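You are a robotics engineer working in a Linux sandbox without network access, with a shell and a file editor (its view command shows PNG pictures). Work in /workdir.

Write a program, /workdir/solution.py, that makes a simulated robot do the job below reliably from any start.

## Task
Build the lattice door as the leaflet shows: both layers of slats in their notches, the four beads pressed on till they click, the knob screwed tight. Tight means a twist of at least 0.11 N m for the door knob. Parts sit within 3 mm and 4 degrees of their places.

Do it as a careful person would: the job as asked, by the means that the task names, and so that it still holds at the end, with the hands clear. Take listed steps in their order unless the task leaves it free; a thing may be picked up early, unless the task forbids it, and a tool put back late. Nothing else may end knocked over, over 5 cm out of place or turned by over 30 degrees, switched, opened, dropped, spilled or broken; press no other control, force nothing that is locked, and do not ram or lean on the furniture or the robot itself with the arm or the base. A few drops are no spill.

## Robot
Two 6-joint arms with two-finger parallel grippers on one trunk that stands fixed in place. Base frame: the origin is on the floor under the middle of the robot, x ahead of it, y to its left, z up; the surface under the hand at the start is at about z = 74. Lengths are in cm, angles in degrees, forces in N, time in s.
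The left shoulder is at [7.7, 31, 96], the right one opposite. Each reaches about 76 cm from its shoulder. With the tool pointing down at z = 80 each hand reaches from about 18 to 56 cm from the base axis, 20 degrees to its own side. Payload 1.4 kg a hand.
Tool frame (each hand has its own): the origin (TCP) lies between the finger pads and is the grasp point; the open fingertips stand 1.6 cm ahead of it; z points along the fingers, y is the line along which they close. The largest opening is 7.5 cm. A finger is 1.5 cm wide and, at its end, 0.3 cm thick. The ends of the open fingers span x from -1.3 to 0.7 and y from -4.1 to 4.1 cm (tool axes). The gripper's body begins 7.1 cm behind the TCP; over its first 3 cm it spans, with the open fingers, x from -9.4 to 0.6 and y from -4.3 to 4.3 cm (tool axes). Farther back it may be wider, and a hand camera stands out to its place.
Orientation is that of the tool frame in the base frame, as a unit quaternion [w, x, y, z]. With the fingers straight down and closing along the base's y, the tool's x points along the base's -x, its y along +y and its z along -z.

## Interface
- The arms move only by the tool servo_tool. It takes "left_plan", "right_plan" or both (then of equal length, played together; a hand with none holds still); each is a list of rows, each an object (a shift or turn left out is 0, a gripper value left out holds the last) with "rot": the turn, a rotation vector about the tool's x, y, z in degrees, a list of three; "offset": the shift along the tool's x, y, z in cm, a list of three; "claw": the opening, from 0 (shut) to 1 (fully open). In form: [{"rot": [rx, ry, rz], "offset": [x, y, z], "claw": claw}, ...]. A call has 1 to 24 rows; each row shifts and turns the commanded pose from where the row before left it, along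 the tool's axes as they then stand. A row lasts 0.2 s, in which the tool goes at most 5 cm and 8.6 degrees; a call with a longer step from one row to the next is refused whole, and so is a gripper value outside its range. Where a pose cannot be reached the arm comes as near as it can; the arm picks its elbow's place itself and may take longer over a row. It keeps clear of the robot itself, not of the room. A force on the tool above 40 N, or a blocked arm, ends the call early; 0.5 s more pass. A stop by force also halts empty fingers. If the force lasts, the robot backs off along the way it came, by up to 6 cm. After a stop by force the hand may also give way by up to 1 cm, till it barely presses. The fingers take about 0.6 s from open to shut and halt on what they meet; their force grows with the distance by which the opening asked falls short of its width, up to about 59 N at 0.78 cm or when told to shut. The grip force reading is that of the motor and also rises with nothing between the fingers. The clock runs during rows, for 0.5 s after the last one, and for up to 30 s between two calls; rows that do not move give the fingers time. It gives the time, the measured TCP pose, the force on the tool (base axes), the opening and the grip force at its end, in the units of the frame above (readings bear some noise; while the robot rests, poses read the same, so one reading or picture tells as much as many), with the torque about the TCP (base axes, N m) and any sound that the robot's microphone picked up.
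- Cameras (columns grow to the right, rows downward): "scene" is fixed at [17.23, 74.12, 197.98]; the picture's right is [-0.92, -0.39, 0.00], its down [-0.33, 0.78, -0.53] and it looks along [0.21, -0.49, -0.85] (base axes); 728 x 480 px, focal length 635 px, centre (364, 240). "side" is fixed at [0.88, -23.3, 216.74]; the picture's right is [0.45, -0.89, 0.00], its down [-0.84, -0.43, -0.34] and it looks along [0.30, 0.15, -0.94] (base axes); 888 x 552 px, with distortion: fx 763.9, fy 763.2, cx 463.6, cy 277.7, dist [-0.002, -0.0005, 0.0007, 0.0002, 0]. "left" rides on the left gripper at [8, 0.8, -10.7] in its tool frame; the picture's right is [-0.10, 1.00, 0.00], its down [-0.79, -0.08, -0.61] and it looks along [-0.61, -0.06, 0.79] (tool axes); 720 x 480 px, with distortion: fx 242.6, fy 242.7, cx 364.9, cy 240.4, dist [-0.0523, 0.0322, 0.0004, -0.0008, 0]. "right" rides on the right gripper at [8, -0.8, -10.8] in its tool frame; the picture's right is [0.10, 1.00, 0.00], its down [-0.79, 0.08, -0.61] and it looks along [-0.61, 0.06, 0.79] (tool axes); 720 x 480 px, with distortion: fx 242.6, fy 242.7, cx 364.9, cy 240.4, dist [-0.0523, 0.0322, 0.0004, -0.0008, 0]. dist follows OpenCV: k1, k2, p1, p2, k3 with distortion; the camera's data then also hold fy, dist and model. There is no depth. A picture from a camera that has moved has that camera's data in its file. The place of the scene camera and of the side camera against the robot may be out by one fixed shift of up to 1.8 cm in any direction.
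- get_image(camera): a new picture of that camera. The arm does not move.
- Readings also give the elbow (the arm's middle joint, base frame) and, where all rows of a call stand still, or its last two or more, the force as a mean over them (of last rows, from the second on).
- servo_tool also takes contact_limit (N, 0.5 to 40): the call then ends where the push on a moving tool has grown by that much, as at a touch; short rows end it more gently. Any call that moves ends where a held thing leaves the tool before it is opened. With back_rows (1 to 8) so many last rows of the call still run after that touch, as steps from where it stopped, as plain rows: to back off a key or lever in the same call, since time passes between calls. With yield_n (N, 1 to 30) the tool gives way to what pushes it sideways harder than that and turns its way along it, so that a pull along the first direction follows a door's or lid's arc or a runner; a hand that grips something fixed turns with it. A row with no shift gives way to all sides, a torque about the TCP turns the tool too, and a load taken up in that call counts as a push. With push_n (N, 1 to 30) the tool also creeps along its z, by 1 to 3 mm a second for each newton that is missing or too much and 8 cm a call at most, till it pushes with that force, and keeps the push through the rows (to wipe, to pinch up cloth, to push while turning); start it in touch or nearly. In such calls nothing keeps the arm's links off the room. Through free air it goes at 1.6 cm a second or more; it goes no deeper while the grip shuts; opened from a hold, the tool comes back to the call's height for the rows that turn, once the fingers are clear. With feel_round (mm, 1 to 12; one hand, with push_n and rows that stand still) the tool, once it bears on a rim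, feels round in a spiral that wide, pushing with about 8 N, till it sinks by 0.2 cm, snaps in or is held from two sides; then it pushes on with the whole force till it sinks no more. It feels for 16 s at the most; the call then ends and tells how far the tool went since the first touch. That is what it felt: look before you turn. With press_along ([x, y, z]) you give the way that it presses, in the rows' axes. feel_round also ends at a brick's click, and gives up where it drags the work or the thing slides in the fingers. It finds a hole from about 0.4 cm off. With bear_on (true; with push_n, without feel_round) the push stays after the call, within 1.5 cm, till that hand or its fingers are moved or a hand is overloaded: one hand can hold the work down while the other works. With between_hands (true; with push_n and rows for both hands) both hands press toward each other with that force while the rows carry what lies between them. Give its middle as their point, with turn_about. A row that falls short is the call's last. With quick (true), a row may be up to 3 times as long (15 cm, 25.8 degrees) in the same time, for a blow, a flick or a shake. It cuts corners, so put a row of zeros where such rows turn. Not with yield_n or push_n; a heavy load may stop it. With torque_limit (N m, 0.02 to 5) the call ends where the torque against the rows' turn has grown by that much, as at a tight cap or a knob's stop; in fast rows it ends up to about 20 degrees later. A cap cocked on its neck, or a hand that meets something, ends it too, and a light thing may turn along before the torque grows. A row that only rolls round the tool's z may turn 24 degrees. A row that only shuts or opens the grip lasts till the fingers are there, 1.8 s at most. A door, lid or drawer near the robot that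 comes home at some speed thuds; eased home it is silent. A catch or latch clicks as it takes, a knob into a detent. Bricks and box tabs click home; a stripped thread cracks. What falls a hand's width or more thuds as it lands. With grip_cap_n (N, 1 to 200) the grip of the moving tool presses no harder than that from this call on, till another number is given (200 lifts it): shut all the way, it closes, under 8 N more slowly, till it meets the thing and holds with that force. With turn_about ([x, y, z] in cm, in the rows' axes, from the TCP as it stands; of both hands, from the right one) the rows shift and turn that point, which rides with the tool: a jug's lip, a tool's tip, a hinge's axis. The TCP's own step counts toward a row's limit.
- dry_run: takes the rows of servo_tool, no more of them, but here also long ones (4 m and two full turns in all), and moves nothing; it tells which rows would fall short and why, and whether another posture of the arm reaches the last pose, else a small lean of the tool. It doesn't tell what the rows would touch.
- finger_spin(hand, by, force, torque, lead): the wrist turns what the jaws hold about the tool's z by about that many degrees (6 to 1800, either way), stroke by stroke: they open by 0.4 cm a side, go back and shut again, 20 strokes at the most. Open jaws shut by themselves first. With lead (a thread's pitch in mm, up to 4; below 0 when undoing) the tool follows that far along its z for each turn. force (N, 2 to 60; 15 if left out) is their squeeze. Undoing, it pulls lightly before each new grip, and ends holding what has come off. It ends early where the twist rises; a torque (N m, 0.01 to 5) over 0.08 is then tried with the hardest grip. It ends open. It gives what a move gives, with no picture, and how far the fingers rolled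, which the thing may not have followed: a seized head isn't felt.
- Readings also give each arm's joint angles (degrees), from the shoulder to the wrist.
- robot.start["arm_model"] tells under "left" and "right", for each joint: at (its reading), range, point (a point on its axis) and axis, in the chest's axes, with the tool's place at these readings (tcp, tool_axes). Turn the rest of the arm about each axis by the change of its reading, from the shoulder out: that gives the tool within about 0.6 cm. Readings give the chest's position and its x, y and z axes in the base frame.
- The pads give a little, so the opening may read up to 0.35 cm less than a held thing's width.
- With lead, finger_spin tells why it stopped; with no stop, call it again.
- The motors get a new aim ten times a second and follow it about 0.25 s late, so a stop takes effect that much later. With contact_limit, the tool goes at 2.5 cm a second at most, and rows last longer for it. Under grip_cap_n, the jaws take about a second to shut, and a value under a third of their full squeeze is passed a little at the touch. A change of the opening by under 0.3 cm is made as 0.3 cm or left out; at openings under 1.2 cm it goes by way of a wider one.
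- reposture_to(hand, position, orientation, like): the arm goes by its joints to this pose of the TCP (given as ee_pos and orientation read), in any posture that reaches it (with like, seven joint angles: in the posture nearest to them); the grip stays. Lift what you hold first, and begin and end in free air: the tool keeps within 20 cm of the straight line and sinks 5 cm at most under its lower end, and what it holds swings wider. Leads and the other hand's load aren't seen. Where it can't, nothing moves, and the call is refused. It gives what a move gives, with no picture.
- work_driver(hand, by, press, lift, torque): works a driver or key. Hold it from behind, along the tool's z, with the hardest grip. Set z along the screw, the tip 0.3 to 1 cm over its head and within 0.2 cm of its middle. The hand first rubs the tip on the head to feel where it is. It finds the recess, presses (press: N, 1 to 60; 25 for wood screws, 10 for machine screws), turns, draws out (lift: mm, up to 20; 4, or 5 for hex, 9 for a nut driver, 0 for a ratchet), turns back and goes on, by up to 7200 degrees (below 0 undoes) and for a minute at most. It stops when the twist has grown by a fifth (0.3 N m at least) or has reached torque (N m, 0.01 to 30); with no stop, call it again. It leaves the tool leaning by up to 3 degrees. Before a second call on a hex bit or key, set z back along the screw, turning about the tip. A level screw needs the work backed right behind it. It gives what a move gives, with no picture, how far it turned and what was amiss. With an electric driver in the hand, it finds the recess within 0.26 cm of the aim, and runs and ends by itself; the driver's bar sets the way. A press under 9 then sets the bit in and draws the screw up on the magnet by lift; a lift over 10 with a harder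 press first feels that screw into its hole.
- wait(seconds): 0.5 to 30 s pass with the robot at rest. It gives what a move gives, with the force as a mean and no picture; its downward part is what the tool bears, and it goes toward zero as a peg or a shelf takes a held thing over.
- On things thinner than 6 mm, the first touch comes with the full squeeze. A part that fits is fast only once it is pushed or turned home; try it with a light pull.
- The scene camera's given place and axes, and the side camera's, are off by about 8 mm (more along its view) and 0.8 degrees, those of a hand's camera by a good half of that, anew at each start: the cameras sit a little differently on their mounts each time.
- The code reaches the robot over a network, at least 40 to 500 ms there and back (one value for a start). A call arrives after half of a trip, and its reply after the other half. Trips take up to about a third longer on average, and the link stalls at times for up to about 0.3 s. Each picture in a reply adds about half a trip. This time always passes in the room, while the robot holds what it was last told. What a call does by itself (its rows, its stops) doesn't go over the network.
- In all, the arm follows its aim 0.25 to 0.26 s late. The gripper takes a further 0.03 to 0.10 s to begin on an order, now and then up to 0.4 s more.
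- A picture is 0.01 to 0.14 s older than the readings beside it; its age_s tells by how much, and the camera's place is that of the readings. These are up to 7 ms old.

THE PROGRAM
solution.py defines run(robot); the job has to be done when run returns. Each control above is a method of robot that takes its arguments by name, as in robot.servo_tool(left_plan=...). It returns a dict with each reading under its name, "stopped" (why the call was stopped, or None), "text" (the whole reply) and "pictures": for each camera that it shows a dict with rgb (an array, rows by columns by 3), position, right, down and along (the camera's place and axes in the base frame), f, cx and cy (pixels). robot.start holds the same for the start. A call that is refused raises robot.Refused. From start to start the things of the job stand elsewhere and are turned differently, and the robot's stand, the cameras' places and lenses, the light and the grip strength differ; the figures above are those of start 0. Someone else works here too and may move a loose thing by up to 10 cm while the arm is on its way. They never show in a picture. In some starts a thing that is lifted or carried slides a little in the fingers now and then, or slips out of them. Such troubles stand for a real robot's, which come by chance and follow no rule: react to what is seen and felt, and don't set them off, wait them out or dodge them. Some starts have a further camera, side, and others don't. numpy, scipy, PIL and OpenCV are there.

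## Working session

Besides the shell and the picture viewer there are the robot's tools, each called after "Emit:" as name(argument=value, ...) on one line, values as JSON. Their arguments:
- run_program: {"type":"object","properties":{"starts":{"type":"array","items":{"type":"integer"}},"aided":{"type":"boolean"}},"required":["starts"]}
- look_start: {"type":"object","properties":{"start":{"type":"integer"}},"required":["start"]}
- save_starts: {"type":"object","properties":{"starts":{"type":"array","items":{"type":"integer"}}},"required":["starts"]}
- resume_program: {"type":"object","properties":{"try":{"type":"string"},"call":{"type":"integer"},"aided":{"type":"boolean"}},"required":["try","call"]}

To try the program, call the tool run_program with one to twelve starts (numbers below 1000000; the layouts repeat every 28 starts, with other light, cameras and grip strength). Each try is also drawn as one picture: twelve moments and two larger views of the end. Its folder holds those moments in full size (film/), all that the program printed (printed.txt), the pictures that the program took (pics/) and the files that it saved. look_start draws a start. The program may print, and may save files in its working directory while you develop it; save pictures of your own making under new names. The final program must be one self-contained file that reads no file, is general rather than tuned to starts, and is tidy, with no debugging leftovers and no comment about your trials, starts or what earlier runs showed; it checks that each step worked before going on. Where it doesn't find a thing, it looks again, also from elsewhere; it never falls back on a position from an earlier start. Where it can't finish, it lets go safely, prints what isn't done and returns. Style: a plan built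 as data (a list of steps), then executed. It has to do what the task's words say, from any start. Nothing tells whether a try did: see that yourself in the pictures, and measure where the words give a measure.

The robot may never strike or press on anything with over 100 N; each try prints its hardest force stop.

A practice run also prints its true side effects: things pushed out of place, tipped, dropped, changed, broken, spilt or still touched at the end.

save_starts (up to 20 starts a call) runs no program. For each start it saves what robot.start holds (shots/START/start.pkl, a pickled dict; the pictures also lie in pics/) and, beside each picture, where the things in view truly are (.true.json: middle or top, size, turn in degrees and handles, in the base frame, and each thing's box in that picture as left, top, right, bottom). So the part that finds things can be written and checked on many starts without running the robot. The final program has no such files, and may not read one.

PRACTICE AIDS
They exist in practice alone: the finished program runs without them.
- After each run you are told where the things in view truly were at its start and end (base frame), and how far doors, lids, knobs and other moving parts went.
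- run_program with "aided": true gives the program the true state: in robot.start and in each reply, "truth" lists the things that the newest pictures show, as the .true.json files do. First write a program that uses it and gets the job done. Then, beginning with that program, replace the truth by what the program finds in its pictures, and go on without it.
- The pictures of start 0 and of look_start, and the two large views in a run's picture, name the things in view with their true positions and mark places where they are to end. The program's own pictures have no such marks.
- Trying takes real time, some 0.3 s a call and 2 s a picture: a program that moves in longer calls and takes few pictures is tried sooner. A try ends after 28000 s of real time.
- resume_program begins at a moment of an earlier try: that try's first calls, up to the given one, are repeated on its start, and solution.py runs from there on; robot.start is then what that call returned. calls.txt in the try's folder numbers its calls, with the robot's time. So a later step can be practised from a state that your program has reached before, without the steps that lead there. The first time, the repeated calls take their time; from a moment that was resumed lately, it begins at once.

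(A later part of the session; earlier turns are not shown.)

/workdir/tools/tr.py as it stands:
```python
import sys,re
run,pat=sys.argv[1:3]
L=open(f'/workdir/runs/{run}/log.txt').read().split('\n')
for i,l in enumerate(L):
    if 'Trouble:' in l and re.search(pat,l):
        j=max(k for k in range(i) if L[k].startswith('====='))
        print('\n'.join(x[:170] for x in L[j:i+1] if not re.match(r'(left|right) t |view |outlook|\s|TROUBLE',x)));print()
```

```bash
cd /workdir; cat src/p7_steps.py; cat src/p8_plan.py
```

```text
# ---------------------------------------------------------------- the steps

class Seat:
    """A place as one arm meets it with a part in its fingers. A bar's near end is its +x end."""

    def __init__(self, bench, place):
        self.bench, self.place, self.grasp = bench, place, bench.fetch(place)
        self.arm, self.correction = self.grasp.arm, np.eye(4)
        self.door = bench.door.pose
        test_drop(self)

    @property
    def pose(self):
        return self.door @ self.place.pose @ self.grasp.turn

    def ends(self, where):
        return apply(where, vec(np.array([1, -1]) * anchor(self.place.kind), 0, 0))

    def misses(self):
        """How far the near and the far end are from their places, as the readings give it."""
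        return self.ends(inv(self.pose) @ self.arm.tool @ self.arm.held.pose) - self.ends(np.eye(4))

    def goal(self, **how):
        return self.pose @ tilted(self.place, **how) @ inv(self.arm.held.pose)

    def pushing(self, near=(0, 0, 0), far=0.0, **how):
        """The goal at which the near end pushes with this force, and the far end down with that."""
        forces = [self.pose[:3, :3] @ near, (0, 0, -far)]
        return self.arm.bearing(self.goal(**how) @ self.correction, self.ends(self.pose @ tilted(self.place, **how)), forces)

    def hover(self, up, **how):
        """Brings the part to this height over the seat, and measures there both the part and the door."""
        self.bench.travel(self.arm, self.goal(up=CARRY - self.place.pose[2, 3], **how))
        self.arm.move([self.goal(up=up, **how)], speed=2)
        view = View(self.arm)
        if self.place.kind != KNOB:
            self.bench.see_load(view)
        self.door = self.bench.see_door(view)

    def settle(self, up, **how):
        """Comes down to this height in steps that make up for the joints' lag."""
        self.correction = np.eye(4)
        for above in (0.6, 0.35, 0.15, 0):
            goal = self.goal(up=up + above, **how)
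            self.arm.move([goal @ self.correction], speed=0.5)
            if above:
                self.correction = self.correction @ nudge(0.7 * twist(inv(self.arm.tool) @ goal))
        trace("settled", (self.misses() - self.ends(tilted(self.place, up=up, **how)) + self.ends(np.eye(4))).ravel())

    def drop_far_end(self, near, rim, sunk):
        """Bears the far end down on its rim and sways it till it drops in. Returns whether the bar is down."""
        for widest in (2, 3.5):
            swings = np.interp(range(21), [0, 5, 15, 20], [0, widest, -widest, 0])
            self.arm.move([self.pushing(near, 2, rise=rim)], speed=0.5)
            trace("far on rim", self.misses().ravel())
            self.arm.move([self.pushing(near, 2, rise=rim, swing=swing) for swing in swings] + [self.pushing((0, 0, -2), 1.5)], speed=0.5)
            trace("far swayed", widest, self.misses().ravel())
            if self.misses()[:, 2].max() < sunk or self.bench.clicked:
                return True
        return False

    def let_go(self):
        self.arm.move([self.pushing((0, 0, -0.5), 0.5)], speed=0.5, rest=0)
        self.bench.unfinished = self
        self.bench.release(self.arm)
        self.bench.rise(self.arm)

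    def visible_top(self, eye):
        points, directions = bar_top(self.place.kind, eye)
        in_door = self.place.pose @ self.grasp.turn
        seen = self.bench.door.open_to(apply(in_door, eye), apply(in_door, points))
        return points[seen], directions[seen]

    def is_filled(self):
        """Looks from both sides whether both ends of a bar's top lie where they should."""
        kind, points, matched, aside = self.place.kind, [], [], []
        self.door = self.bench.door.pose
        for side in (1, -1):
            outlook = self.bench.chooser.outlook(self.arm, apply(self.pose, spine(kind)), side * self.pose[:3, 1])
            view = self.bench.look_from(self.arm, outlook)
            self.door = self.bench.see_door(view)
            fit = view.fit(self.visible_top, self.pose, (0.08, 0.06, 0.03, 0.3, 0.1, 0.2), (3, 2), view.gripper_mask())
            points.extend(fit.points[:, 0])
            matched.extend(fit.matched)
            aside.extend(abs(self.ends(inv(self.pose) @ fit.pose)[:, 1]))
        ends = [np.compress(np.multiply(points, end) > kind.size[0] / 6, matched) for end in (1, -1)]
        trace("CHECK", [(len(end), round(float(end.mean()), 2)) for end in ends if len(end)], np.array(aside))
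        return max(aside) < 0.28 and all(end.sum() > 0.62 * max(len(end), 15) for end in ends)

    def take_back(self):
        """Takes a part that does not lie as it should off the door."""
        kind, goal = self.place.kind, self.pose @ self.grasp.tool
        self.bench.travel(self.arm, raised(goal, CARRY - 1), opening=kind.size[1] + 1.6)
        self.bench.lower(self.arm, goal)
        self.bench.unfinished, self.bench.fallen = None, Part(kind, self.pose)
        self.bench.grip(self.arm, kind, self.pose)
        self.bench.fallen = None
        self.bench.rise(self.arm)

    def finish(self):
        truth(self.bench, self.arm, self.place)
        self.bench.unfinished, self.bench.slides = None, 0
        for arm in self.bench.arms:
            arm.caution = 0.0
        self.bench.door.add(self.place)


def insert_slat(seat):
    """Slides a slat's near end along its notch's outer wall into the notch, then drops the far end into the other."""
    place, arm = seat.place, seat.arm
    depth = FRAME_TOP - place.pose[2, 3]
    back, outward = (3.3, 0) if place.kind == LONG_SLAT else (0.9, seat.grasp.turn[1, 1])
    ready, low = dict(back=back, aside=-0.45 * outward, rise=1.6), dict(up=depth - 0.75, rise=1.6)
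    for _ in range(3):
        seat.hover(depth + 1.0, **ready)
        seat.settle(depth + 0.25, **ready)
        arm.move([seat.pushing(up=low["up"], **ready), seat.pushing((0, 1.6 * outward, 0), back=0.7 * back, **low)]
                 + [seat.pushing((2, outward + sway, 0), **low) for sway in (0.5, -0.5, -outward)], speed=0.5)
        along, _, up = seat.misses()[0]
        trace("near end", seat.misses().ravel())
        if along > -0.4 and up < depth - 0.35 and seat.drop_far_end((1.5, 0, -2), depth, 0.25):
            return seat.let_go()
        arm.move([seat.pushing(up=depth + 1.0, rise=1.0)], speed=0.7)
    raise Trouble(f"the {place.name} does not drop into its notches")


def lay_slat(bench, place):
    if not bench.unfinished:
        insert_slat(Seat(bench, place))
    seat = bench.unfinished
    if not seat.is_filled():
        truth(bench, seat.arm, place)
        seat.take_back()
        raise Trouble(f"the {place.name} does not lie in its notches")
    seat.finish()


# Where a hole is tried, round the spot at which its pin or stud was seen.
SEARCH = np.vstack([np.zeros(3), circle(0.2, 4), circle(0.4, 8)])[:, :2]


def thread_bead(seat):
    """Rubs a bead's near hole onto its pin, then drops the far hole onto the other."""
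    arm, pin = seat.arm, PIN_TOP - FRAME_TOP
    squeezed = seat.place.kind == SHORT_BEAD
    seat.bench.sounds.clear()
    seat.hover(2, rise=0.9)
    for x, y in SEARCH:
        seat.settle(pin + 0.3, back=x + 0.3 * squeezed, aside=y, rise=0.9)
        on_pin = dict(aside=y, up=pin - 0.2, rise=0.9)
        rubs = [(0.5, 0), (0.5, 1.3), (0.5, -1.3), (-0.5, 1), (-0.5, -1), (0, 0)]
        arm.move([seat.pushing((0, 0, -1.8), back=x + 0.3 * squeezed, **on_pin)]
                 + [seat.pushing((ahead + 0.7 * squeezed, aside, -1.8), back=x, **on_pin) for ahead, aside in rubs], speed=0.4)
        trace("near pin", x, y, seat.misses().ravel())
        if seat.drop_far_end((0.7 * squeezed, 0, -2), pin - 0.3, 0.39):
            return seat.let_go()
        arm.move([seat.pushing(up=2)], speed=0.5)
    raise Trouble(f"the {seat.place.name} does not find its pins")


# The pushes on a bead, in its axes; those to the sides right it where it has rolled on its pins.
PUSHES = [(0, 0, -force) for force in (3, 12, 16)] + [(0, aside, -force) for force in (20, 24, 28) for aside in (0, 3, -3)]


def press_home(bench, place, along):
    """Presses on a bead with the lower edge of the shut fingertips, harder and harder till it clicks."""
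    bead = bench.door.pose @ place.pose
    tip = apply(bead, (along, 0, place.kind.size[2]))
    touch = cheapest(bench.chooser.touching(arm, tip, np.zeros(3), 40) for arm in bench.arms)
    if not touch:
        return
    arm, uphill = touch.arm, touch.tool[2, :2] / (norm(touch.tool[2, :2]) + 0.05)
    view = bench.look_from(arm, raised(touch.tool, 4.5), opening=0)
    seen = bench.see_door(view, apply(bead, corners(place.kind.size))) @ place.pose
    tool = seen @ inv(bead) @ touch.tool @ pose(0.6 * vec(*uphill, 0))
    arm.move([raised(tool, 1)], speed=2, rest=0)
    for push in PUSHES:
        stopped = arm.follow([arm.bearing(tool, apply(tool, [(0, 0, TIP)]), bead[:3, :3] @ push)], speed=0.4, rest=2)
        trace("press", -push[2], twist(inv(tool) @ arm.tool), arm.reply[arm.name + "_ft_force"], bench.sounds, push[1])
        if stopped or bench.clicked:
            break
    arm.move([raised(tool, 1)], speed=1.5)
    bench.rise(arm)


def press_bead(bench, place):
    if not bench.unfinished:
        thread_bead(Seat(bench, place))
    seat = bench.unfinished
    for along in (0, 5, -5):
        if not bench.clicked:
            press_home(bench, place, along)
    if bench.clicked:
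        return seat.finish()
    seat.door = bench.door.pose
    seat.take_back()
    raise Trouble(f"the {place.name} does not click")


STROKE, TIGHT_TWIST, TURNING_GRIP = [-45, -15, 15, 45], 0.24, 48


def set_knob(seat):
    """Feels for the frame's top, then tries spot after spot till the knob sinks onto its stud.
    Returns the pose that the pads should have there."""
    arm = seat.arm
    seat.hover(2)
    beside = seat.door @ pose((STUD[0], 3, FRAME_TOP)) @ seat.grasp.turn @ inv(arm.held.pose)
    arm.move([raised(beside, 1.8), raised(beside, -0.9)], speed=0.5, rest=2)
    sunk = seat.misses()[:, 2].mean() + 0.72
    trace("frame top", sunk - .72)
    arm.move([raised(beside, 2), seat.goal(up=2)], speed=1)
    for x, y in SEARCH:
        seat.settle(1.15, back=x, aside=y)
        stirring = [(dx, dy, -0.3) for dx, dy, _ in circle(1, 6)] + [(0, 0, -1)]
        for rubs in ([(0, 0, -0.3)], stirring, stirring):
            arm.move([seat.pushing(back=x + dx, aside=y + dy, up=up) for dx, dy, up in rubs], speed=0.4)
            trace("feel", x, y, seat.misses().mean(0))
            if seat.misses()[:, 2].mean() < sunk:
                over = seat.pushing()
                over[:3, 3] = apply(arm.tool, (arm.held.pose[0, 3], 0, 0))
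                return over
        arm.move([seat.pushing(up=2)], speed=0.4)
    raise Trouble("the knob does not find its stud")


def turn_knob(arm, over):
    """Turns the knob stroke by stroke with the pads at this pose, which keeps the fingertips above the bead beside it.
    Returns whether the knob got tight."""
    def arc(start, end, press=0.0):
        angles = np.linspace(start, end, round(abs(end - start) / 7.5) + 1)[1:]
        return pose(shift - (0, 0, press)) @ over @ flat(0, 0, 0, angles) @ inv(PADS)

    shift = vec(*(arm.goal @ PADS - over)[:2, 3], 0.2)
    twists, stops = [0.0], [0] + STROKE[-2:]
    for stroke in range(45):
        arm.follow([], opening=0, grip_cap_n=TURNING_GRIP)
        if abs(arm.width + 0.15 - KNOB.size[1]) > 0.3:
            return False
        for start, end in zip(stops, stops[1:]):
            arm.move(arc(start, end, 0.9 * (stroke < 2 and end < STROKE[-1])))
            twists.append(arm.reply[arm.name + "_ft_torque"][2])
            if twists[-1] > 1.7 * TIGHT_TWIST or min(twists[-2:]) > TIGHT_TWIST:
                trace("tight", np.array(twists[-4:]), twist(inv(over) @ arm.tool @ PADS))
                return True
        trace("stroke", stroke, np.array(twists[-3:]), twist(inv(over) @ arm.tool @ PADS), shift)
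        arm.grip(KNOB.size[1] + 0.9)
        shift[2] += max(over[2, 3] - 0.3 - arm.tool[2, 3], 0)
        arm.move(arc(STROKE[-1], STROKE[0]))
        for _ in range(4):
            miss, stops = (raised(over, -0.1) - arm.tool @ PADS)[:3, 3], STROKE
            if norm(miss[:2]) > 1.5:
                return False
            shift += 0.5 * miss
            if norm(miss) < 0.35:
                break
            trace("recentre", miss)
            arm.move(arc(0, STROKE[0])[-1:])
    return False


def screw_knob(bench, place):
    """Sets the knob on its stud, or takes hold of it there again, and turns it till it is tight."""
    seat = bench.unfinished
    if seat and not any(part.kind in KNOBS for part in bench.table.parts):
        seat.door = bench.door.pose
        view = bench.look_from(seat.arm, raised(seat.pose @ seat.grasp.tool, CARRY - FRAME_TOP), opening=KNOB.size[1] + 1.6)
        seat.door = bench.see_door(view)
        over = raised(seat.pose @ seat.grasp.tool @ PADS, 0.5)
        bench.lower(seat.arm, over @ inv(PADS))
    else:
        seat = Seat(bench, place)
        over = set_knob(seat)
        bench.unfinished, seat.arm.held = seat, None
    truth(bench, seat.arm, place)
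    tight = turn_knob(seat.arm, over)
    seat.arm.follow([], opening=KNOB.size[1] + 2, grip_cap_n=200)
    bench.rise(seat.arm)
    if not tight:
        raise Trouble("the knob does not get tight")
    seat.finish()


def shove_door(bench, shift):
    """Clears the door's way, then moves it with shut fingers: from its window while that is empty."""
    door = bench.door
    way = np.vstack([door.solid, door.solid + shift * (1 + 2 / norm(shift))])
    for part in list(bench.table.parts):
        if (footprint(way, 1) & footprint(part.solid)).any():
            trace("IN THE WAY", part.kind.name, part.pose[:2, 3])
            grasp = bench.chooser.transfer(part, None, way)
            if not grasp:
                return bench.rake(part)
            if not bench.take(grasp):
                return None
            bench.put_down(grasp.arm, grasp.spot)
    face = -FRAME_SIZE / 2 if door.filled else WINDOW / 2
    tip = door.pose[:3, 3] + (face - 2.8) * unit(shift) + (0, 0, 0.6)
    touch = cheapest(bench.chooser.touching(arm, tip, shift * (1 + 2 / norm(shift)), 36) for arm in bench.arms)
    if not touch:
        raise Trouble("no hand can move the door frame")
    trace("SHOVE", shift, touch.arm.name, touch.cost, touch.tool[:3, 0], touch.tool[:3, 2])
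    bench.see_door(bench.look_from(touch.arm, raised(touch.tool, CARRY), opening=0))
    bench.drag(touch.arm, touch.tool, touch.shift, 6 * unit(shift) - (0, 0, 2) if door.filled else 3 * unit(shift))
    return bench.survey()


def station_door(bench):
    """Draws the frame toward the robot or pushes it off, so that the hands reach all its places."""
    for _ in range(6):
        door, table = bench.door, bench.table
        x, outward = door.pose[0, 3], door.axis_toward((1, 0, 0))
        edge = MAP_X[table.top[:, cells(door.pose[:3, 3])[1]].argmax()]
        excess = x - max(edge + 12.5, 41)
        lack = min(39.5 - x, table.to_tall[footprint(door.solid)].min() - 3)
        if excess < 3 and lack < 2:
            return
        shove_door(bench, outward * (lack if lack >= 2 else -excess))


def bring_stud_near(bench):
    """Shifts the door, first sideways and then toward the robot, till a hand can turn the knob on its stud."""
    for _ in range(6):
        chooser, door, table = bench.chooser, bench.door, bench.table

        def strain_at(shift):
            return min(chooser.placing(arm, KNOB_PLACE, pose(shift) @ door.pose).min() for arm in bench.arms)

        if np.isfinite(strain_at(np.zeros(3))):
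            return
        options = []
        for aside, nearer in zip(*grid(np.arange(-32, 33, 2), np.arange(0, 13, 2))):
            shifts = aside * door.axis_toward((0, 1, 0)), nearer * door.axis_toward((-1, 0, 0))
            moved = door.solid + sum(shifts)
            if table.to_edge[cells(moved.mean(0))] > 7.5 and table.to_tall[cells(moved)].min() > 3:
                options.append((strain_at(sum(shifts)) + abs(aside) / 6 + nearer, shifts[0 if aside else 1]))
        cost, shift = min(options, key=lambda option: option[0], default=(np.inf, None))
        trace("STUD", cost, shift)
        if np.isinf(cost):
            break
        shove_door(bench, shift)
    raise Trouble("no hand can reach the stud")




# ---------------------------------------------------------------- the plan

Step = namedtuple("Step", "name action")
PLAN = ([Step("find the frame and the parts", Bench.get_bearings), Step("bring the frame within reach", station_door)]
        + [Step(f"lay one {place.name}", partial(lay_slat, place=place)) for place in LOWER_SLATS + UPPER_SLATS]
        + [Step(f"press on one {place.name}", partial(press_bead, place=place)) for place in LONG_BEADS + SHORT_BEADS]
        + [Step("bring the stud within reach", bring_stud_near),
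           Step("screw the knob tight", partial(screw_knob, place=KNOB_PLACE))])
ATTEMPTS = 10


def carry_out(step, bench, troubles):
    """Does a step, looking afresh after each trouble. Returns whether it worked."""
    for attempt in range(ATTEMPTS):
        try:
            if attempt:
                bench.regain()
            step.action(bench)
            return True
        except troubles as trouble:
            print(f"{step.name}: {trouble}")
            trace("TROUBLE", step.name, traceback.format_exc()[-600:])
    return False


def run(robot):
    bench, troubles = Bench(Counted(robot)), (Trouble, robot.Refused, LookupError, ValueError, cv2.error)
    first = resume(bench)
    for index, step in enumerate(PLAN):
        if index < first: continue
        if not carry_out(step, bench, troubles):
            print("Not done:", "; ".join(step.name for step in PLAN[index:]))
            break
        checkpoint(bench, index)
    else:
        print("The lattice door is built.")
    carry_out(Step("clear the hands", Bench.withdraw), bench, troubles)
```

```bash
cd /workdir; grep -n "stroke 0" -B25 -A25 runs/057_start359/log.txt | sed -n 1,80p | cut -c1-220
```

```text
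948-right t 1114 at [ 28.04 -45.14  95.  ] lag [ 0.04 -0.14 -0.  ] [0.08 0.44 0.  ] w 3.57 
949-left t 1117 at [29.62 19.77 84.41] lag [ 0.25 -0.44  0.26] [ 0.15 -0.36 -0.2 ] w 3.55 
950-view 136 left
951-knob fit knob [-0.21 -0.2   0.  ] contrast 1.62 [3038, 2837, 2201, 2199, 2244, 2237, 2233, 2148]
952-left t 1119 at [29.77 19.71 78.77] lag [ 0.12 -0.43  0.12] [-0.07 -0.5   0.31] w 3.55 
953-left t 1121 at [29.66 19.84 77.34] lag [ 0.01 -0.3   0.19] [ 0.15 -0.36  0.21] w 3.55 
954-left t 1122 at [29.67 19.85 77.33] lag [ 0.02 -0.29  0.17] [-0.07 -0.5   0.21] w 2.37 
955-left t 1124 at [29.47 19.84 83.93] lag [-0.18 -0.3  -0.21] [ 0.32 -0.06  0.21] w 2.37 
956-left t 1129 at [42.75  1.76 84.38] lag [-0.11 -0.25  0.04] [ 0.22 -0.15  0.2 ] w 2.37 
957-left t 1130 at [42.75  1.7  82.2 ] lag [-0.11 -0.32  0.26] [ 0.22 -0.15  0.2 ] w 2.37 
958-view 137 left
959-door fit 0.78 679 [-0.05 -0.17  0.03  0.03 -0.01 -0.11]
960-left t 1134 at [45.65  1.46 80.89] lag [-0.06 -0.47  1.82] [ 0.58 -0.18  0.19] w 2.37 
961-frame top 0.92
962-left t 1136 at [42.53  1.81 81.59] lag [-0.19 -0.27 -0.37] [-0.17  0.39  0.08] w 2.37 
963-left t 1137 at [42.49  1.8  81.41] lag [-0.23 -0.28 -0.3 ] [-0.17  0.38  0.09] w 2.37 
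964-left t 1138 at [42.59  1.88 81.42] lag [-0.29 -0.39 -0.26] [-0.39  0.61  0.04] w 2.37 
965-left t 1140 at [42.63  1.94 81.23] lag [-0.33 -0.48 -0.29] [-0.06  0.62  0.01] w 2.37 
966-left t 1141 at [42.74  2.05 81.19] lag [-0.28 -0.45 -0.2 ] [0.   0.21 0.  ] w 2.37 
967-settled [-0.03  0.04  0.06 -0.03  0.04  0.08]
968-left t 1143 at [42.98  1.9  80.82] lag [-0.04 -0.59  0.88] [ 0.66 -0.1  -0.  ] w 2.37 
969-feel 0.00 0.00 [-0.2   0.32  0.85]
970-left t 1144 at [42.98  1.9  80.82] lag [-0.04 -0.59  0.88] [ 0.66 -0.1  -0.  ] w 2.37 
971-left t 1145 at [42.93  1.93 80.8 ] lag [-0.06 -0.63  0.69] [ 1.02  0.14 -0.11] w 2.37 
972-left t 1147 at [43.01  2.27 81.24] lag [ 0.01 -0.41  0.22] [ 0.15 -0.34 -0.12] w 2.37 
973:stroke 0 [0.   0.01 0.  ] [-0.41  0.14 -0.41  0.27 -0.25 44.88] [0.29 0.73 0.2 ]
974-left t 1148 at [43.    2.35 81.29] lag [-0.   -0.33  0.27] [ 0.07 -0.1  -0.12] w 3.36 
975-left t 1151 at [42.92  1.98 81.02] lag [-0.25 -0.39  0.01] [-0.1   0.02  0.47] w 3.36 
976-recentre [-0.04 -0.33 -0.3 ]
977-left t 1152 at [42.99  1.9  81.02] lag [-0.16 -0.31  0.15] [ 0.06 -0.    0.38] w 3.36 
978-recentre [-0.11 -0.25 -0.3 ]
979-left t 1153 at [43.04  1.77 81.02] lag [-0.05 -0.32  0.3 ] [0.4  0.1  0.37] w 3.36 
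980-recentre [-0.16 -0.11 -0.3 ]
981-left t 1154 at [43.02  1.68 80.97] lag [ 0.02 -0.35  0.4 ] [0.49 0.17 0.21] w 3.36 
982-left t 1156 at [42.92  1.75 80.85] lag [-0.08 -0.28  0.28] [ 0.05 -0.01  0.06] w 0.03 
983-left t 1157 at [42.94  1.71 80.86] lag [-0.06 -0.32  0.29] [ 0.05 -0.01  0.06] w 4.43 
984-left t 1158 at [42.75  1.85 82.39] lag [-0.25 -0.19 -0.31] [-0.37 -0.02  0.06] w 4.43 
985-TROUBLE screw the knob tight Traceback (most recent call last):
986-  File "solution.py", line 2023, in carry_out
987-    step.action(bench)
988-    ~~~~~~~~~~~^^^^^^^
989-  File "solution.py", line 1939, in screw_knob
990-    raise Trouble("the knob does not get tight")
991-<run_path>.Trouble: the knob does not get tight
992-
993-left t 1159 at [42.75  1.84 82.4 ] lag [-0.25 -0.19 -0.3 ] [-0.37 -0.02  0.06] w 4.43 
994-left t 1160 at [42.76  1.84 82.4 ] lag [-0.24 -0.19 -0.3 ] [-0.37 -0.02  0.06] w 4.43 
995-right t 1161 at [ 27.99 -45.13  94.99] lag [-0.02 -0.11 -0.01] [-0.06  0.28  0.  ] w 3.57 
996-right t 1162 at [ 27.99 -45.13  94.99] lag [-0.02 -0.11 -0.01] [-0.06  0.28  0.  ] w 3.57 
997-left t 1168 at [28.19 44.62 95.06] lag [ 0.19 -0.38  0.06] [ 0.22 -0.31  0.06] w 7.50 
998-view 138 left
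--
1140-left t 1387 at [29.61 19.98 84.45] lag [ 0.24 -0.23  0.3 ] [-0.12 -0.34 -0.04] w 3.57 
1141-view 173 left
1142-knob fit knob [-0.23  0.    0.  ] contrast 1.62 [2961, 2754, 2120, 2109, 2195, 2192, 2187, 2113]
1143-left t 1389 at [29.62 19.62 78.84] lag [ 0.14 -0.4   0.19] [-0.12 -0.34  0.06] w 3.57 
1144-left t 1391 at [29.55 19.71 77.49] lag [ 0.07 -0.31  0.34] [-0.12 -0.34 -0.04] w 3.57 
1145-left t 1392 at [29.59 19.64 77.05] lag [ 0.11 -0.37  0.25] [-0.12 -0.34 -0.04] w 3.57 
1146-left t 1393 at [29.48 19.68 76.99] lag [-0.   -0.33  0.19] [-0.22 -0.28 -0.04] w 2.37 
1147-left t 1395 at [29.27 19.8  83.8 ] lag [-0.22 -0.22 -0.34] [0.23 0.26 0.06] w 2.37 
1148-left t 1400 at [43.11  1.92 84.24] lag [-0.   -0.22  0.19] [ 0.36 -0.26  0.28] w 2.37 
1149-left t 1401 at [43.2   1.78 81.88] lag [ 0.08 -0.35  0.24] [ 0.09 -0.09  0.17] w 2.37 
1150-view 174 left
1151-door fit 0.76 646 [ 0.01 -0.33  0.04  0.01 -0.   -0.1 ]
1152-left t 1405 at [45.68  1.45 80.54] lag [-0.12 -0.53  1.75] [ 0.78 -0.04  0.27] w 2.37 
1153-frame top 0.84
1154-left t 1407 at [42.7   1.69 81.46] lag [-0.11 -0.45 -0.23] [-0.07  0.58  0.19] w 2.37 
1155-left t 1408 at [42.68  1.69 81.38] lag [-0.14 -0.45 -0.06] [-0.08  0.59  0.18] w 2.37 
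1156-left t 1409 at [42.68  2.   80.9 ] lag [-0.22 -0.45 -0.33] [-0.26  0.51  0.2 ] w 2.37 
1157-left t 1410 at [42.71  2.1  80.86] lag [-0.28 -0.45 -0.37] [-0.38  0.46  0.36] w 2.37 
1158-left t 1412 at [42.74  2.1  80.88] lag [-0.32 -0.47 -0.3 ] [-0.39  0.47  0.38] w 2.37 
1159-settled [ 0.08 -0.    0.03  0.08 -0.    0.03]
1160-left t 1413 at [42.96  1.99 80.48] lag [-0.1  -0.57  0.75] [0.52 0.1  0.26] w 2.37 
1161-feel 0.00 0.00 [-0.08  0.24  0.79]
1162-left t 1414 at [42.96  1.99 80.48] lag [-0.1  -0.57  0.75] [0.52 0.1  0.26] w 2.37 
1163-left t 1416 at [42.88  2.18 80.13] lag [-0.15 -0.44  0.36] [ 0.35 -0.01  0.13] w 2.37 
1164-left t 1418 at [42.85  2.22 80.14] lag [-0.19 -0.55 -0.54] [ 0.36  0.19 -0.2 ] w 2.37 
1165:stroke 0 [0.   0.01 0.05] [-0.33  0.08  0.35  0.25  0.32 44.8 ] [0.45 0.76 0.2 ]
1166-left t 1419 at [42.8   2.32 80.5 ] lag [-0.24 -0.44 -0.18] [0.37 0.3  0.14] w 3.36 
1167-left t 1422 at [43.09  2.06 80.49] lag [-0.11 -0.39 -0.18] [0.03 0.18 0.43] w 3.36 
```

```bash
cd /workdir; for r in runs/05[1-7]_start* runs/04[5-9]_start* runs/050_start*; do if [ -f $r/log.txt ]; then echo "$r: $(grep -E '^(frame top|feel|tight|TRUE|stroke 0 )' $r/log.txt | grep -E '^(frame top|feel|tight)' | tr '\n' '|' | cut -c1-260) n=$(grep -c '^stroke' $r/log.txt)"; fi; done 2>/dev/null | tail -70
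```

```text
runs/051_start324: frame top -0.08|feel 0.00 0.00 [0.06 0.14 0.41]|tight [0.04 0.02 0.17 0.42] [-0.05 -0.11  0.14  0.16  0.14 42.  ]| n=24
runs/051_start325: frame top 0.05|feel 0.00 0.00 [0.03 0.07 0.53]|tight [0.05 0.17 0.31 0.27] [ -0.37   0.09   0.13  -0.01  -0.2  -16.72]| n=25
runs/051_start326: frame top -0.05|feel 0.00 0.00 [-0.05  0.18  0.83]|feel 0.00 0.00 [-0.02  0.01  0.33]|tight [0.02 0.07 0.21 0.43] [-0.21 -0.04  0.09  0.2   0.28 42.49]| n=24
runs/051_start327: frame top -0.06|feel 0.00 0.00 [-0.18 -0.2   0.83]|feel 0.00 0.00 [-0.21 -0.    0.38]|tight [0.02 0.1  0.29 0.45] [-0.26 -0.22  0.14  0.06 -0.83 42.32]| n=24
runs/051_start328: frame top -0.09|feel 0.00 0.00 [-0.04  0.01  0.39]|tight [0.07 0.07 0.18 0.47] [ 0.12  0.17  0.18  0.17 -0.23 41.61]| n=24
runs/051_start329: frame top -0.09|feel 0.00 0.00 [-0.18 -0.21  0.77]|feel 0.00 0.00 [-0.13 -0.27  0.76]|feel 0.00 0.00 [-0.22 -0.3   0.75]|feel 0.20 0.00 [-0.27 -0.2   0.76]|feel 0.20 0.00 [-0.29 -0.21  0.74]|feel 0.20 0.00 [-0.33 -0.21  0.73]|feel 0.00 0.20 [-0.13  0.02  0.77] n=24
runs/051_start330: frame top -0.45|feel 0.00 0.00 [-0.21  0.16  0.44]|feel 0.00 0.00 [-0.23  0.18  0.43]|feel 0.00 0.00 [-0.16  0.31  0.43]|feel 0.20 0.00 [-0.4   0.03  0.46]|feel 0.20 0.00 [-0.3  -0.13  0.44]|feel 0.20 0.00 [-0.28 -0.06  0.43]|feel 0.00 0.20 [-0.16  0.18  0.45] n=0
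runs/051_start331: frame top -0.11|feel 0.00 0.00 [-0.   -0.03  0.36]|tight [0.   0.17 0.38 0.38] [ -0.29  -0.04   0.09   0.31  -0.98 -17.64]| n=25
runs/051_start332: frame top -0.08|feel 0.00 0.00 [-0.02  0.03  0.43]|tight [0.18 0.24 0.37 0.34] [-0.26 -0.13  0.14  0.17 -1.21 12.53]| n=25
runs/051_start333: frame top 0.05|feel 0.00 0.00 [-0.1   0.12  0.52]|tight [0.06 0.21 0.35 0.35] [ -0.28   0.05  -0.     0.23   0.32 -17.27]| n=25
runs/051_start334: frame top -0.09|feel 0.00 0.00 [ 0.06 -0.02  0.43]|tight [0.05 0.21 0.3  0.4 ] [ -0.27   0.03   0.12   0.38  -0.22 -17.32]| n=25
runs/051_start335: frame top -0.14|feel 0.00 0.00 [-0.14 -0.03  0.37]|tight [-0.03  0.13  0.28  0.36] [ -0.24   0.04   0.08  -0.43  -0.08 -17.5 ]| n=25
runs/052_start330: frame top -0.06|feel 0.00 0.00 [-0.    0.06  0.42]|tight [0.09 0.04 0.16 0.44] [ 0.08  0.    0.13  0.12  0.27 41.7 ]| n=24
runs/053_start336: frame top 0.02|feel 0.00 0.00 [-0.02  0.08  0.72]|tight [0.   0.04 0.14 0.45] [-0.17  0.02  0.09  0.12  0.09 41.57]| n=24
runs/053_start337: frame top 0.00|feel 0.00 0.00 [-0.05 -0.04  0.51]|tight [0.35 0.23 0.35 0.37] [-0.19 -0.16  0.11  0.55 -1.27 42.83]| n=25
runs/053_start338: frame top -0.12|feel 0.00 0.00 [-0.12  0.07  0.38]|tight [0.04 0.23 0.34 0.4 ] [ -0.33   0.13   0.04  -0.12   0.05 -17.97]| n=25
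runs/053_start339: frame top 0.31|feel 0.00 0.00 [0.13 0.07 0.8 ]|tight [0.02 0.07 0.15 0.42] [-0.03  0.03  0.09  0.09  0.11 42.14]| n=24
runs/053_start340: frame top -0.06|feel 0.00 0.00 [-0.23 -0.21  0.85]|feel 0.00 0.00 [-0.27 -0.19  0.8 ]|feel 0.00 0.00 [-0.28 -0.2   0.79]|feel 0.20 0.00 [-0.25 -0.06  0.83]|feel 0.20 0.00 [-0.31 -0.02  0.77]|feel 0.20 0.00 [-0.25 -0.13  0.8 ]|feel 0.00 0.20 [-0.05  0.03  0.43] n=25
runs/053_start341: frame top 0.01|feel 0.00 0.00 [-0.11  0.11  0.49]|tight [0.08 0.16 0.33 0.27] [ -0.21   0.11   0.18   0.06   0.27 -17.51]| n=25
runs/053_start342: frame top -0.20|feel 0.00 0.00 [-0.05 -0.2   0.7 ]|feel 0.00 0.00 [ 0.07 -0.35  0.66]|feel 0.00 0.00 [-0.06 -0.42  0.65]|feel 0.20 0.00 [-0.29 -0.19  0.68]|feel 0.20 0.00 [-0.32 -0.19  0.63]|feel 0.20 0.00 [-0.38 -0.23  0.6 ]|feel 0.00 0.20 [-0.15  0.1   0.31] n=25
runs/053_start343: frame top 0.06|feel 0.00 0.00 [-0.06  0.09  0.54]|tight [0.05 0.12 0.37 0.34] [ -0.23   0.1    0.12   0.06   0.22 -17.62]| n=25
runs/053_start344: frame top -0.12|feel 0.00 0.00 [-0.18 -0.09  0.76]|feel 0.00 0.00 [-0.14 -0.26  0.73]|feel 0.00 0.00 [-0.17 -0.24  0.72]|feel 0.20 0.00 [-0.39 -0.04  0.78]|feel 0.20 0.00 [-0.38 -0.1   0.74]|feel 0.20 0.00 [-0.42 -0.06  0.69]|feel 0.00 0.20 [-0.2   0.08  0.79] n=24
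runs/053_start345: frame top -0.07|feel 0.00 0.00 [-0.12  0.07  0.45]|tight [0.04 0.24 0.35 0.35] [ -0.18   0.09   0.17  -0.03   0.07 -17.43]| n=25
runs/053_start346: frame top -0.00|feel 0.00 0.00 [-0.11  0.04  0.51]|tight [0.04 0.16 0.28 0.36] [ -0.22  -0.01   0.06   0.48  -0.61 -17.87]| n=25
runs/053_start347: frame top -0.17|feel 0.00 0.00 [-0.34 -0.15  0.73]|feel 0.00 0.00 [-0.37 -0.17  0.69]|feel 0.00 0.00 [-0.37 -0.25  0.68]|feel 0.20 0.00 [-0.35 -0.1   0.72]|feel 0.20 0.00 [-0.33 -0.14  0.67]|feel 0.20 0.00 [-0.32 -0.14  0.67]|feel 0.00 0.20 [-0.16  0.06  0.35] n=25
runs/054_start339:  n=0
runs/055_start339:  n=0
runs/056_start339:  n=0
runs/057_start348: frame top -0.05|feel 0.00 0.00 [-0.07 -0.    0.49]|tight [0.2  0.21 0.24 0.44] [-0.43 -0.13 -0.1   0.14 -0.59 12.4 ]| n=25
runs/057_start349: frame top 0.06|feel 0.00 0.00 [ 0.01 -0.02  0.56]|tight [0.04 0.16 0.3  0.34] [ -0.32   0.04   0.1    0.27  -0.77 -17.5 ]| n=25
runs/057_start350: frame top -0.12|feel 0.00 0.00 [ 0.   -0.01  0.36]|tight [0.01 0.01 0.22 0.43] [ 0.22  0.22  0.1  -0.17 -0.17 42.08]| n=24
runs/057_start351: frame top 0.07|feel 0.00 0.00 [-0.24  0.04  0.93]|feel 0.00 0.00 [-0.23  0.18  0.91]|feel 0.00 0.00 [-0.23  0.18  0.91]|feel 0.20 0.00 [-0.29  0.01  0.93]|feel 0.20 0.00 [-0.31  0.03  0.89]|feel 0.20 0.00 [-0.32  0.02  0.88]|feel 0.00 0.20 [-0.08  0.16  0.94]| n=24
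runs/057_start352: frame top 0.00|feel 0.00 0.00 [0.07 0.13 0.5 ]|tight [0.03 0.16 0.35 0.3 ] [ -0.22   0.14   0.03  -0.43   0.1  -17.33]| n=25
runs/057_start353: frame top 0.02|feel 0.00 0.00 [-0.13  0.01  0.44]|tight [0.06 0.15 0.38 0.29] [ -0.32   0.09   0.05  -0.03  -0.18 -17.13]| n=25
runs/057_start354: frame top -0.15|feel 0.00 0.00 [-0.21  0.25  0.74]|feel 0.00 0.00 [-0.04 -0.09  0.28]|tight [0.08 0.04 0.2  0.45] [-0.18 -0.05  0.08 -0.02  0.41 41.82]| n=24
runs/057_start355: frame top -0.09|feel 0.00 0.00 [ 0.07 -0.08  0.43]|tight [0.01 0.06 0.3  0.56] [-0.23 -0.13  0.09 -0.36 -1.4  42.23]| n=24
runs/057_start356: frame top -0.13|feel 0.00 0.00 [-0.17  0.19  0.74]|feel 0.00 0.00 [-0.17  0.23  0.7 ]|feel 0.00 0.00 [ 0.01 -0.03  0.32]|tight [0.06 0.08 0.17 0.49] [-0.04  0.12  0.2  -0.1   0.48 41.23]| n=24
runs/057_start357: frame top -0.10|feel 0.00 0.00 [0.03 0.05 0.4 ]|tight [0.05 0.19 0.35 0.29] [ -0.22   0.04  -0.03  -0.41  -0.26 -17.26]| n=25
runs/057_start358: frame top -0.05|feel 0.00 0.00 [-0.02  0.12  0.43]|tight [0.03 0.13 0.32 0.27] [ -0.23   0.07   0.08   0.01   0.03 -17.24]| n=25
runs/057_start359: frame top 0.92|feel 0.00 0.00 [-0.2   0.32  0.85]|frame top 0.84|feel 0.00 0.00 [-0.08  0.24  0.79]|tight [0.06 0.03 0.13 0.43] [ 0.05  0.27  0.12 -0.16  0.94 42.25]| n=25
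runs/046_start304:  n=0
runs/049_start318:  n=0
runs/050_start318: frame top -0.10|feel 0.00 0.00 [-0.11 -0.1   0.39]|tight [0.03 0.17 0.4  0.27] [ -0.16   0.     0.14   0.12  -0.2  -17.59]| n=25
```

```bash
cd /workdir; sed -n 998,1060p runs/057_start359/log.txt | cut -c1-200; cat src/p3_door.py | sed -n 1,110p
```

```text
view 138 left
left t 1170 at [ 41.93  49.69 102.02] lag [-0.07 -0.31  0.02] [-0.16  0.13  0.14] w 7.50 
view 139 left
left t 1174 at [ 41.81  23.61 102.07] lag [-0.18 -0.39  0.07] [0.52 0.   0.06] w 7.50 
view 140 left
left t 1176 at [28.15 21.58 95.05] lag [ 0.15 -0.42  0.05] [ 0.1  -0.19  0.27] w 7.50 
view 141 left
left t 1179 at [27.87  3.87 95.03] lag [-0.13 -0.13  0.04] [ 0.21 -0.12 -0.06] w 7.50 
view 142 left
left t 1181 at [ 38.05   3.56 100.71] lag [ 0.05 -0.45 -0.29] [0.18 0.47 0.25] w 7.50 
view 143 left
left t 1185 at [28.08 44.69 94.97] lag [ 0.07 -0.31 -0.04] [0.27 0.04 0.29] w 7.50 
right t 1187 at [ 28.03 -45.14  94.95] lag [ 0.03 -0.14 -0.05] [0.04 0.21 0.13] w 7.47 
view 144 right
right t 1190 at [ 42.02 -49.72 102.25] lag [0.02 0.27 0.25] [ 0.19  0.06 -0.08] w 7.47 
view 145 right
right t 1193 at [ 41.82 -23.97 101.92] lag [-0.18  0.02 -0.09] [-0.1   0.14  0.04] w 7.47 
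view 146 right
right t 1195 at [ 28.08 -21.82  94.96] lag [ 0.09  0.18 -0.04] [ 0.21 -0.44  0.05] w 7.47 
view 147 right
right t 1198 at [27.84 -4.01 95.08] lag [-0.16 -0.01  0.08] [-0.   -0.08 -0.13] w 7.47 
view 148 right
right t 1200 at [ 37.93  -3.9  100.79] lag [-0.07  0.1  -0.21] [ 0.1   0.54 -0.04] w 7.47 
view 149 right
door search 0.83 1160 [ 42.48 -10.76  73.78] -92.23
knobs []
SECOND SURVEY 0
outlook 7.00 1.00 0.57 45.69
right t 1206 at [ 44.84 -26.68  83.22] lag [-0.02  0.07  0.22] [ 0.14 -0.01  0.25] w 0.00 
view 150 right
outlook 15.42 1.00 -0.08 44.39
right t 1210 at [ 52.61 -20.44  83.16] lag [ 0.14 -0.06  0.17] [0.66 0.06 0.29] w 0.00 
view 151 right
outlook 7.88 1.00 0.65 116.25
right t 1216 at [ 35.53 -42.39  91.81] lag [ 0.18 -0.06 -0.19] [ 0.08 -0.11 -0.17] w 0.00 
right t 1218 at [ 28.26 -45.01  94.91] lag [ 0.26 -0.01 -0.09] [-0.13 -0.11 -0.44] w 0.00 
left t 1222 at [42.68  1.92 83.27] lag [-0.42 -0.31  0.27] [-0.23 -0.34  0.13] w 0.00 
view 152 left
outlook 6.83 1.00 0.60 15.52
left t 1227 at [28.05 44.6  94.83] lag [ 0.05 -0.4  -0.17] [ 0.29 -0.07  0.29] w 0.00 
right t 1230 at [ 26.64 -13.08  83.16] lag [0.14 0.06 0.15] [-0.34 -0.07  0.2 ] w 0.00 
view 153 right
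right t 1234 at [ 27.98 -45.05  94.79] lag [-0.02 -0.06 -0.21] [ 0.12 -0.03 -0.1 ] w 0.00 
left t 1236 at [35.73 35.61 97.88] lag [-0.28 -0.39 -0.12] [0.03 0.29 0.16] w 0.00 
view 154 left
left t 1239 at [32.11 53.72 97.01] lag [ 0.11 -0.28  0.01] [-0.09 -0.11 -0.07] w 0.00 
view 155 left
left t 1242 at [28.01 44.71 94.74] lag [ 0.01 -0.29 -0.26] [ 0.29 -0.07  0.19] w 0.00 
right t 1244 at [ 35.89 -36.16  97.92] lag [-0.11 -0.16 -0.08] [0.13 0.12 0.06] w 0.00 
view 156 right
right t 1246 at [ 31.6  -54.05  97.04] lag [-0.4  -0.05  0.05] [ 0.52 -0.11  0.29] w 0.00 
view 157 right
knobs []
right t 1251 at [ 28.09 -45.24  95.03] lag [ 0.09 -0.23  0.03] [-0.3   0.26 -0.21] w 0.00 
left t 1255 at [42.74  1.6  84.55] lag [-0.02 -0.31  0.41] [ 0.33 -0.    0.47] w 4.00 
view 158 left
door fit 0.82 785 [-0.11 -0.27  0.03 -0.05  0.06 -0.04]
left t 1256 at [42.68  1.73 82.3 ] lag [ 0.18 -0.28  0.51] [0.52 0.   0.32] w 4.00 
left t 1258 at [42.49  1.62 80.58] lag [-0.01 -0.4   0.29] [ 0.41 -0.02  0.32] w 4.00 
left t 1259 at [42.48  1.59 80.28] lag [-0.02 -0.44  0.28] [0.27 0.06 0.32] w 4.00 
left t 1261 at [42.45  1.46 80.27] lag [-0.05 -0.57  0.27] [ 0.41 -0.02  0.2 ] w 0.06 
left t 1262 at [42.45  1.48 80.27] lag [-0.05 -0.55  0.27] [0.52 0.   0.09] w 4.45 
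left t 1264 at [42.29  1.66 82.21] lag [-0.21 -0.37 -0.48] [-0.17  0.43 -0.04] w 4.45 
# ---------------------------------------------------------------- the door and its parts
# The door's axes: the origin on the table under the window's middle, x toward the hinges.

Kind = namedtuple("Kind", "name size")
SLATS = [Kind(name + " slat", (length, 1.8, 0.9)) for name, length in (("long", 28.6), ("medium", 20.6), ("short", 12.6))]
LONG_SLAT = SLATS[0]
LONG_BEAD, SHORT_BEAD = BEADS = [Kind("long bead", (22.4, 2.4, 1.0)), Kind("short bead", (17.5, 2.4, 1.0))]
KNOBS = [Kind("knob", (2.45, 2.45, 3.3)), Kind("lying knob", (3.3, 2.45, 2.45)), Kind("upturned knob", (2.45, 2.45, 3.3))]
KNOB, LYING_KNOB, UPTURNED_KNOB = KNOBS
BARS = SLATS + BEADS
# The knob's foot, neck and head as heights and radii, and its axes within those of the lying and the upturned knob.
KNOB_PROFILE = [[(0, 1.03), (1.06, 1.03)], [(1.06, 0.67), (1.41, 0.67)], [(1.41, 0.67), (1.95, 1.21), (2.81, 1.21), (3.3, 0.57)]]
LYING = pose((0.8, 0, 1.225), (0, 84, 0)) @ pose((0, 0, -2.45))
KNOB_AXES = {KNOB: np.eye(4), LYING_KNOB: LYING, UPTURNED_KNOB: pose((0, 0, 3.3), (180, 0, 0))}

FRAME_SIZE, WINDOW, FRAME_TOP, PIN_TOP = 28.0, 18.0, 2.6, 3.5
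NOTCH_PLAY, SLAT_PITCH, BEAD_OFFSET, PIN_OFFSET, HOLE_RADIUS = 0.07, 4.0, 10.0, 7.1, 0.35
STUD = np.array([-12.8, 0, PIN_TOP])
FRAME_BOX = corners((FRAME_SIZE, FRAME_SIZE, FRAME_TOP))


class Place:
    """Where a part belongs in the door (x along it, y away from the door's middle, the origin
    on its underside), and how far from its middle the fingers may hold it there."""

    def __init__(self, name, kind, where, leeway):
        self.name, self.kind, self.pose, self.leeway = name, kind, where, leeway


def slat_layer(name, yaw, floor):
    return [Place(f"{name} {SLATS[abs(row)].name}", SLATS[abs(row)],
                  flat(0, 0, floor, yaw + 180 * (row < 0)) @ pose((0, SLAT_PITCH * abs(row), 0)),
                  SLATS[abs(row)].size[0] / 2 - 5.5) for row in (0, 1, -1, 2, -2)]


def bead_pair(kind, yaw):
    return [Place(kind.name, kind, flat(0, 0, FRAME_TOP, yaw + turn) @ pose((0, BEAD_OFFSET, 0)), 5.0) for turn in (0, 180)]


LOWER_SLATS, UPPER_SLATS = slat_layer("lower", 45, 0.8), slat_layer("upper", 135, 1.7)
LONG_BEADS, SHORT_BEADS = bead_pair(LONG_BEAD, 0), bead_pair(SHORT_BEAD, 90)
KNOB_PLACE = Place("knob", KNOB, flat(*STUD[:2], FRAME_TOP, 0), 1.0)
PLACES = LOWER_SLATS + UPPER_SLATS + LONG_BEADS + SHORT_BEADS + [KNOB_PLACE]


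def rim(length, width, step=0.3):
    """Points round a rectangle, with the rim's direction and its outward normal at each."""
    points, directions = [], []
    ends = vec(np.array([1, 1, -1, -1, 1]) * length / 2, np.array([-1, 1, 1, -1, -1]) * width / 2, 0)
    for a, b in zip(ends, ends[1:]):
        count = int(np.clip(norm(b - a) / step, 10, 60))
        points.append(a + (b - a) * ((np.arange(count) + 0.7) / (count + 0.4))[:, None])
        directions.append(np.tile(unit(b - a), (count, 1)))
    directions = np.vstack(directions)
    return np.vstack(points), directions, np.cross(directions, (0, 0, 1))


def circle(radius, count):
    angles = np.arange(count) * 2 * np.pi / count
    return radius * vec(np.cos(angles), np.sin(angles), 0)


def bar_outline(kind, eye):
    """The outline of a slat or bead as seen from the eye."""
    points, directions, normals = rim(*kind.size[:2], 0.2)
    return points + vec(0, 0, kind.size[2] * (((eye - points) * normals).sum(1) <= 0)), directions


def bar_top(kind, eye):
    """The rim of a bar's top and of its holes."""
    points, directions, _ = rim(*kind.size[:2], 0.2)
    for x in (PIN_OFFSET, -PIN_OFFSET) if kind in BEADS else ():
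        points = np.vstack([points, circle(HOLE_RADIUS, 14) + (x, 0, 0)])
        directions = np.vstack([directions, np.cross(circle(1, 14), (0, 0, 1))])
    return points + (0, 0, kind.size[2]), directions


def bar_edges(kind, eye):
    """A bar's outline, with its holes and the top of the end that faces the eye."""
    points, directions = bar_top(kind, eye)
    at_end = abs(points[:, 0]) > kind.size[0] / 2 - 0.01
    inner = (abs(points[:, 1]) < kind.size[1] / 2 - 0.01) & (~at_end | (eye[0] / points[:, 0] > 1))
    return [np.vstack([outer, own[inner]]) for outer, own in zip(bar_outline(kind, eye), (points, directions))]


def notch_for(place):
    return place.pose, place.kind.size[0] + 2 * NOTCH_PLAY, place.kind.size[1] + 2 * NOTCH_PLAY, place.pose[2, 3]


class Door:
    """The frame with the parts that are in it so far, as a relief of blocks: pose, length, width and height."""

    def __init__(self):
        self.pose, self.filled = None, []
        self.blocks = ([(np.eye(4), FRAME_SIZE, FRAME_SIZE, FRAME_TOP)] + [notch_for(place) for place in UPPER_SLATS + LOWER_SLATS]
                       + [(np.eye(4), WINDOW, WINDOW, 0)])
        self.steps = [self.steps_round(block) for block in self.blocks]

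    @property
    def solid(self):
        return apply(self.pose, FRAME_BOX)

    def distance(self, points):
        """How far the nearest of these points is from the frame; below 0 within it."""
        beyond = abs(apply(inv(self.pose), points)) - FRAME_BOX.max(0)
        return (norm(np.maximum(beyond, 0), axis=-1) + np.minimum(beyond.max(-1), 0)).min(-1)

    def axis_toward(self, direction):
        """The direction along the frame's rails that is nearest to this one."""
        axes = (self.pose @ flat(0, 0, 0, [0, 90, 180, 270]))[:, :3, 0]
```

```bash
cd /workdir; python3 tools/tr.py 057_start355 "does not click" 2>/dev/null | tail -120 | cut -c1-200
```

```text
===== short bead [10. -0.] short bead [39.92 39.96] 0.88 left [ 1.86  0.    1.72 -0.   10.   -0.  ]
bar fit [0.98, 0.34] [-0.08 -0.17  0.    0.    0.    0.78]
load fit 1.00 [-0.14  0.03  0.12] gain 0.00 [-0.13  0.06  0.06]
load fit 0.91 [-0.   -0.   -0.05] gain 0.00 [ 0.    0.   -0.09]
door fit 0.78 804 [ 0.32 -0.03 -0.07  0.02  0.17 -0.17]
settled [ 0.03 -0.03 -0.01  0.03  0.   -0.03]
near pin 0.00 0.00 [0.15 0.11 0.69 0.17 0.02 1.53]
far on rim [0.2  0.16 0.47 0.21 0.13 0.93]
far swayed 2 [0.05 0.17 0.19 0.05 0.2  0.32]
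door fit 0.80 750 [-0.1  -0.17  0.03 -0.03  0.17  0.29]
press 3 [-0.14  0.03 -0.58 -0.09 -0.1   0.03] [0.2, 0.3, 6.8] [] 0
press 12 [-0.09 -0.03 -0.5  -0.06 -0.21  0.03] [1.3, 1.0, 15.7] [] 0
press 16 [-0.06 -0.03 -0.46  0.01 -0.07  0.03] [0.8, 1.2, 18.8] [] 0
press 20 [-0.03 -0.   -0.44  0.12 -0.03  0.02] [-0.4, 0.8, 22.1] [] 0
press 20 [ 0.32  0.19 -0.37 -0.45  0.5  -0.16] [3.4, 0.4, 22.2] [] 3
press 20 [-0.12 -0.15 -0.43  0.49 -0.38 -0.  ] [-3.2, -1.2, 22.9] [] -3
press 24 [ 0.22  0.07 -0.35  0.25  0.26 -0.1 ] [0.0, 0.0, 25.9] [] 0
press 24 [ 0.31  0.21 -0.34 -0.1   0.87 -0.29] [3.4, 1.5, 26.3] [] 3
press 24 [-0.11 -0.13 -0.39  0.55  0.13  0.03] [-1.5, 0.1, 27.4] [] -3
press 28 [ 0.39 -0.01 -0.04 -0.09  0.87 -0.04] [0.7, 0.1, 28.3] [] 0
press 28 [ 0.58  0.21 -0.05 -0.47  1.22 -0.26] [2.6, -0.3, 27.5] [] 3
press 28 [ 0.07 -0.14 -0.25  0.51  0.24  0.03] [-1.3, 0.4, 29.8] [] -3
door fit 0.87 767 [-0.01  0.05 -0.1  -0.04  0.09 -0.15]
press 3 [ 0.12 -0.06 -0.34  0.23  0.34  0.23] [-0.6, 0.3, 4.7] [] 0
press 12 [ 0.2  -0.13 -0.23 -0.02  0.34  0.25] [0.7, -0.6, 12.5] [] 0
press 16 [ 0.22 -0.07 -0.16  0.02  0.43  0.15] [0.9, -0.8, 17.2] [] 0
press 20 [ 0.26 -0.11 -0.1  -0.12  0.64  0.16] [0.0, -0.9, 19.9] [] 0
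press 20 [ 0.32 -0.28 -0.08  0.45  0.98  0.22] [2.7, 0.0, 20.7] [] 3
press 20 [ 0.2   0.19 -0.09 -0.75  0.2   0.05] [-1.9, 0.2, 21.7] [] -3
press 24 [ 0.35 -0.05 -0.03 -0.27  0.59  0.27] [0.7, -0.1, 24.1] [] 0
press 24 [ 0.57 -0.29  0.07  0.46  1.24  0.33] [1.8, 0.1, 24.6] [] 3
press 24 [ 0.22  0.19 -0.03 -0.48  0.71  0.14] [-3.7, 0.6, 23.7] [] -3
press 28 [ 0.54 -0.04  0.13 -0.21  0.95  0.27] [1.1, 0.1, 28.3] [] 0
press 28 [ 0.6  -0.3   0.14  0.37  1.29  0.44] [3.6, -1.1, 28.2] [] 3
press 28 [ 0.38  0.17  0.09 -0.63  0.91  0.15] [-2.4, 0.1, 29.0] [] -3
door fit 0.80 593 [-0.    0.08 -0.03  0.02  0.05 -0.02]
press 3 [-0.18  0.12 -0.85 -0.23 -0.08 -0.06] [-0.7, -0.7, 7.3] [] 0
press 12 [-0.12  0.16 -0.78 -0.15  0.05  0.04] [0.0, 0.6, 17.6] [] 0
press 16 [-0.09  0.16 -0.74 -0.2  -0.19 -0.06] [0.2, 1.2, 22.1] [] 0
press 20 [ 0.01  0.1  -0.7  -0.33  0.24 -0.06] [-0.5, 0.6, 26.3] [] 0
press 20 [ 0.4   0.39 -0.68 -0.85  1.16 -0.24] [2.5, 0.6, 24.8] [] 3
press 20 [-0.1   0.07 -0.72 -0.07  0.2   0.04] [-2.9, -1.7, 25.3] [] -3
press 24 [ 0.25  0.17 -0.61 -0.25  0.38 -0.06] [0.1, -0.2, 29.0] [] 0
press 24 [ 0.57  0.41 -0.45 -0.64  1.7  -0.12] [1.6, 0.1, 27.7] [] 3
press 24 [-0.09  0.05 -0.67 -0.06  0.2   0.18] [-3.4, -1.0, 28.1] [] -3
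press 28 [ 0.45  0.18 -0.36 -0.22  1.11 -0.03] [0.5, 0.2, 30.5] [] 0
press 28 [ 0.66  0.41 -0.37 -0.76  1.3  -0.14] [3.0, 0.1, 31.9] [] 3
press 28 [ 0.19  0.08 -0.38 -0.12  0.78  0.07] [-3.1, 0.1, 32.5] [] -3
<run_path>.Trouble: the short bead does not click
```

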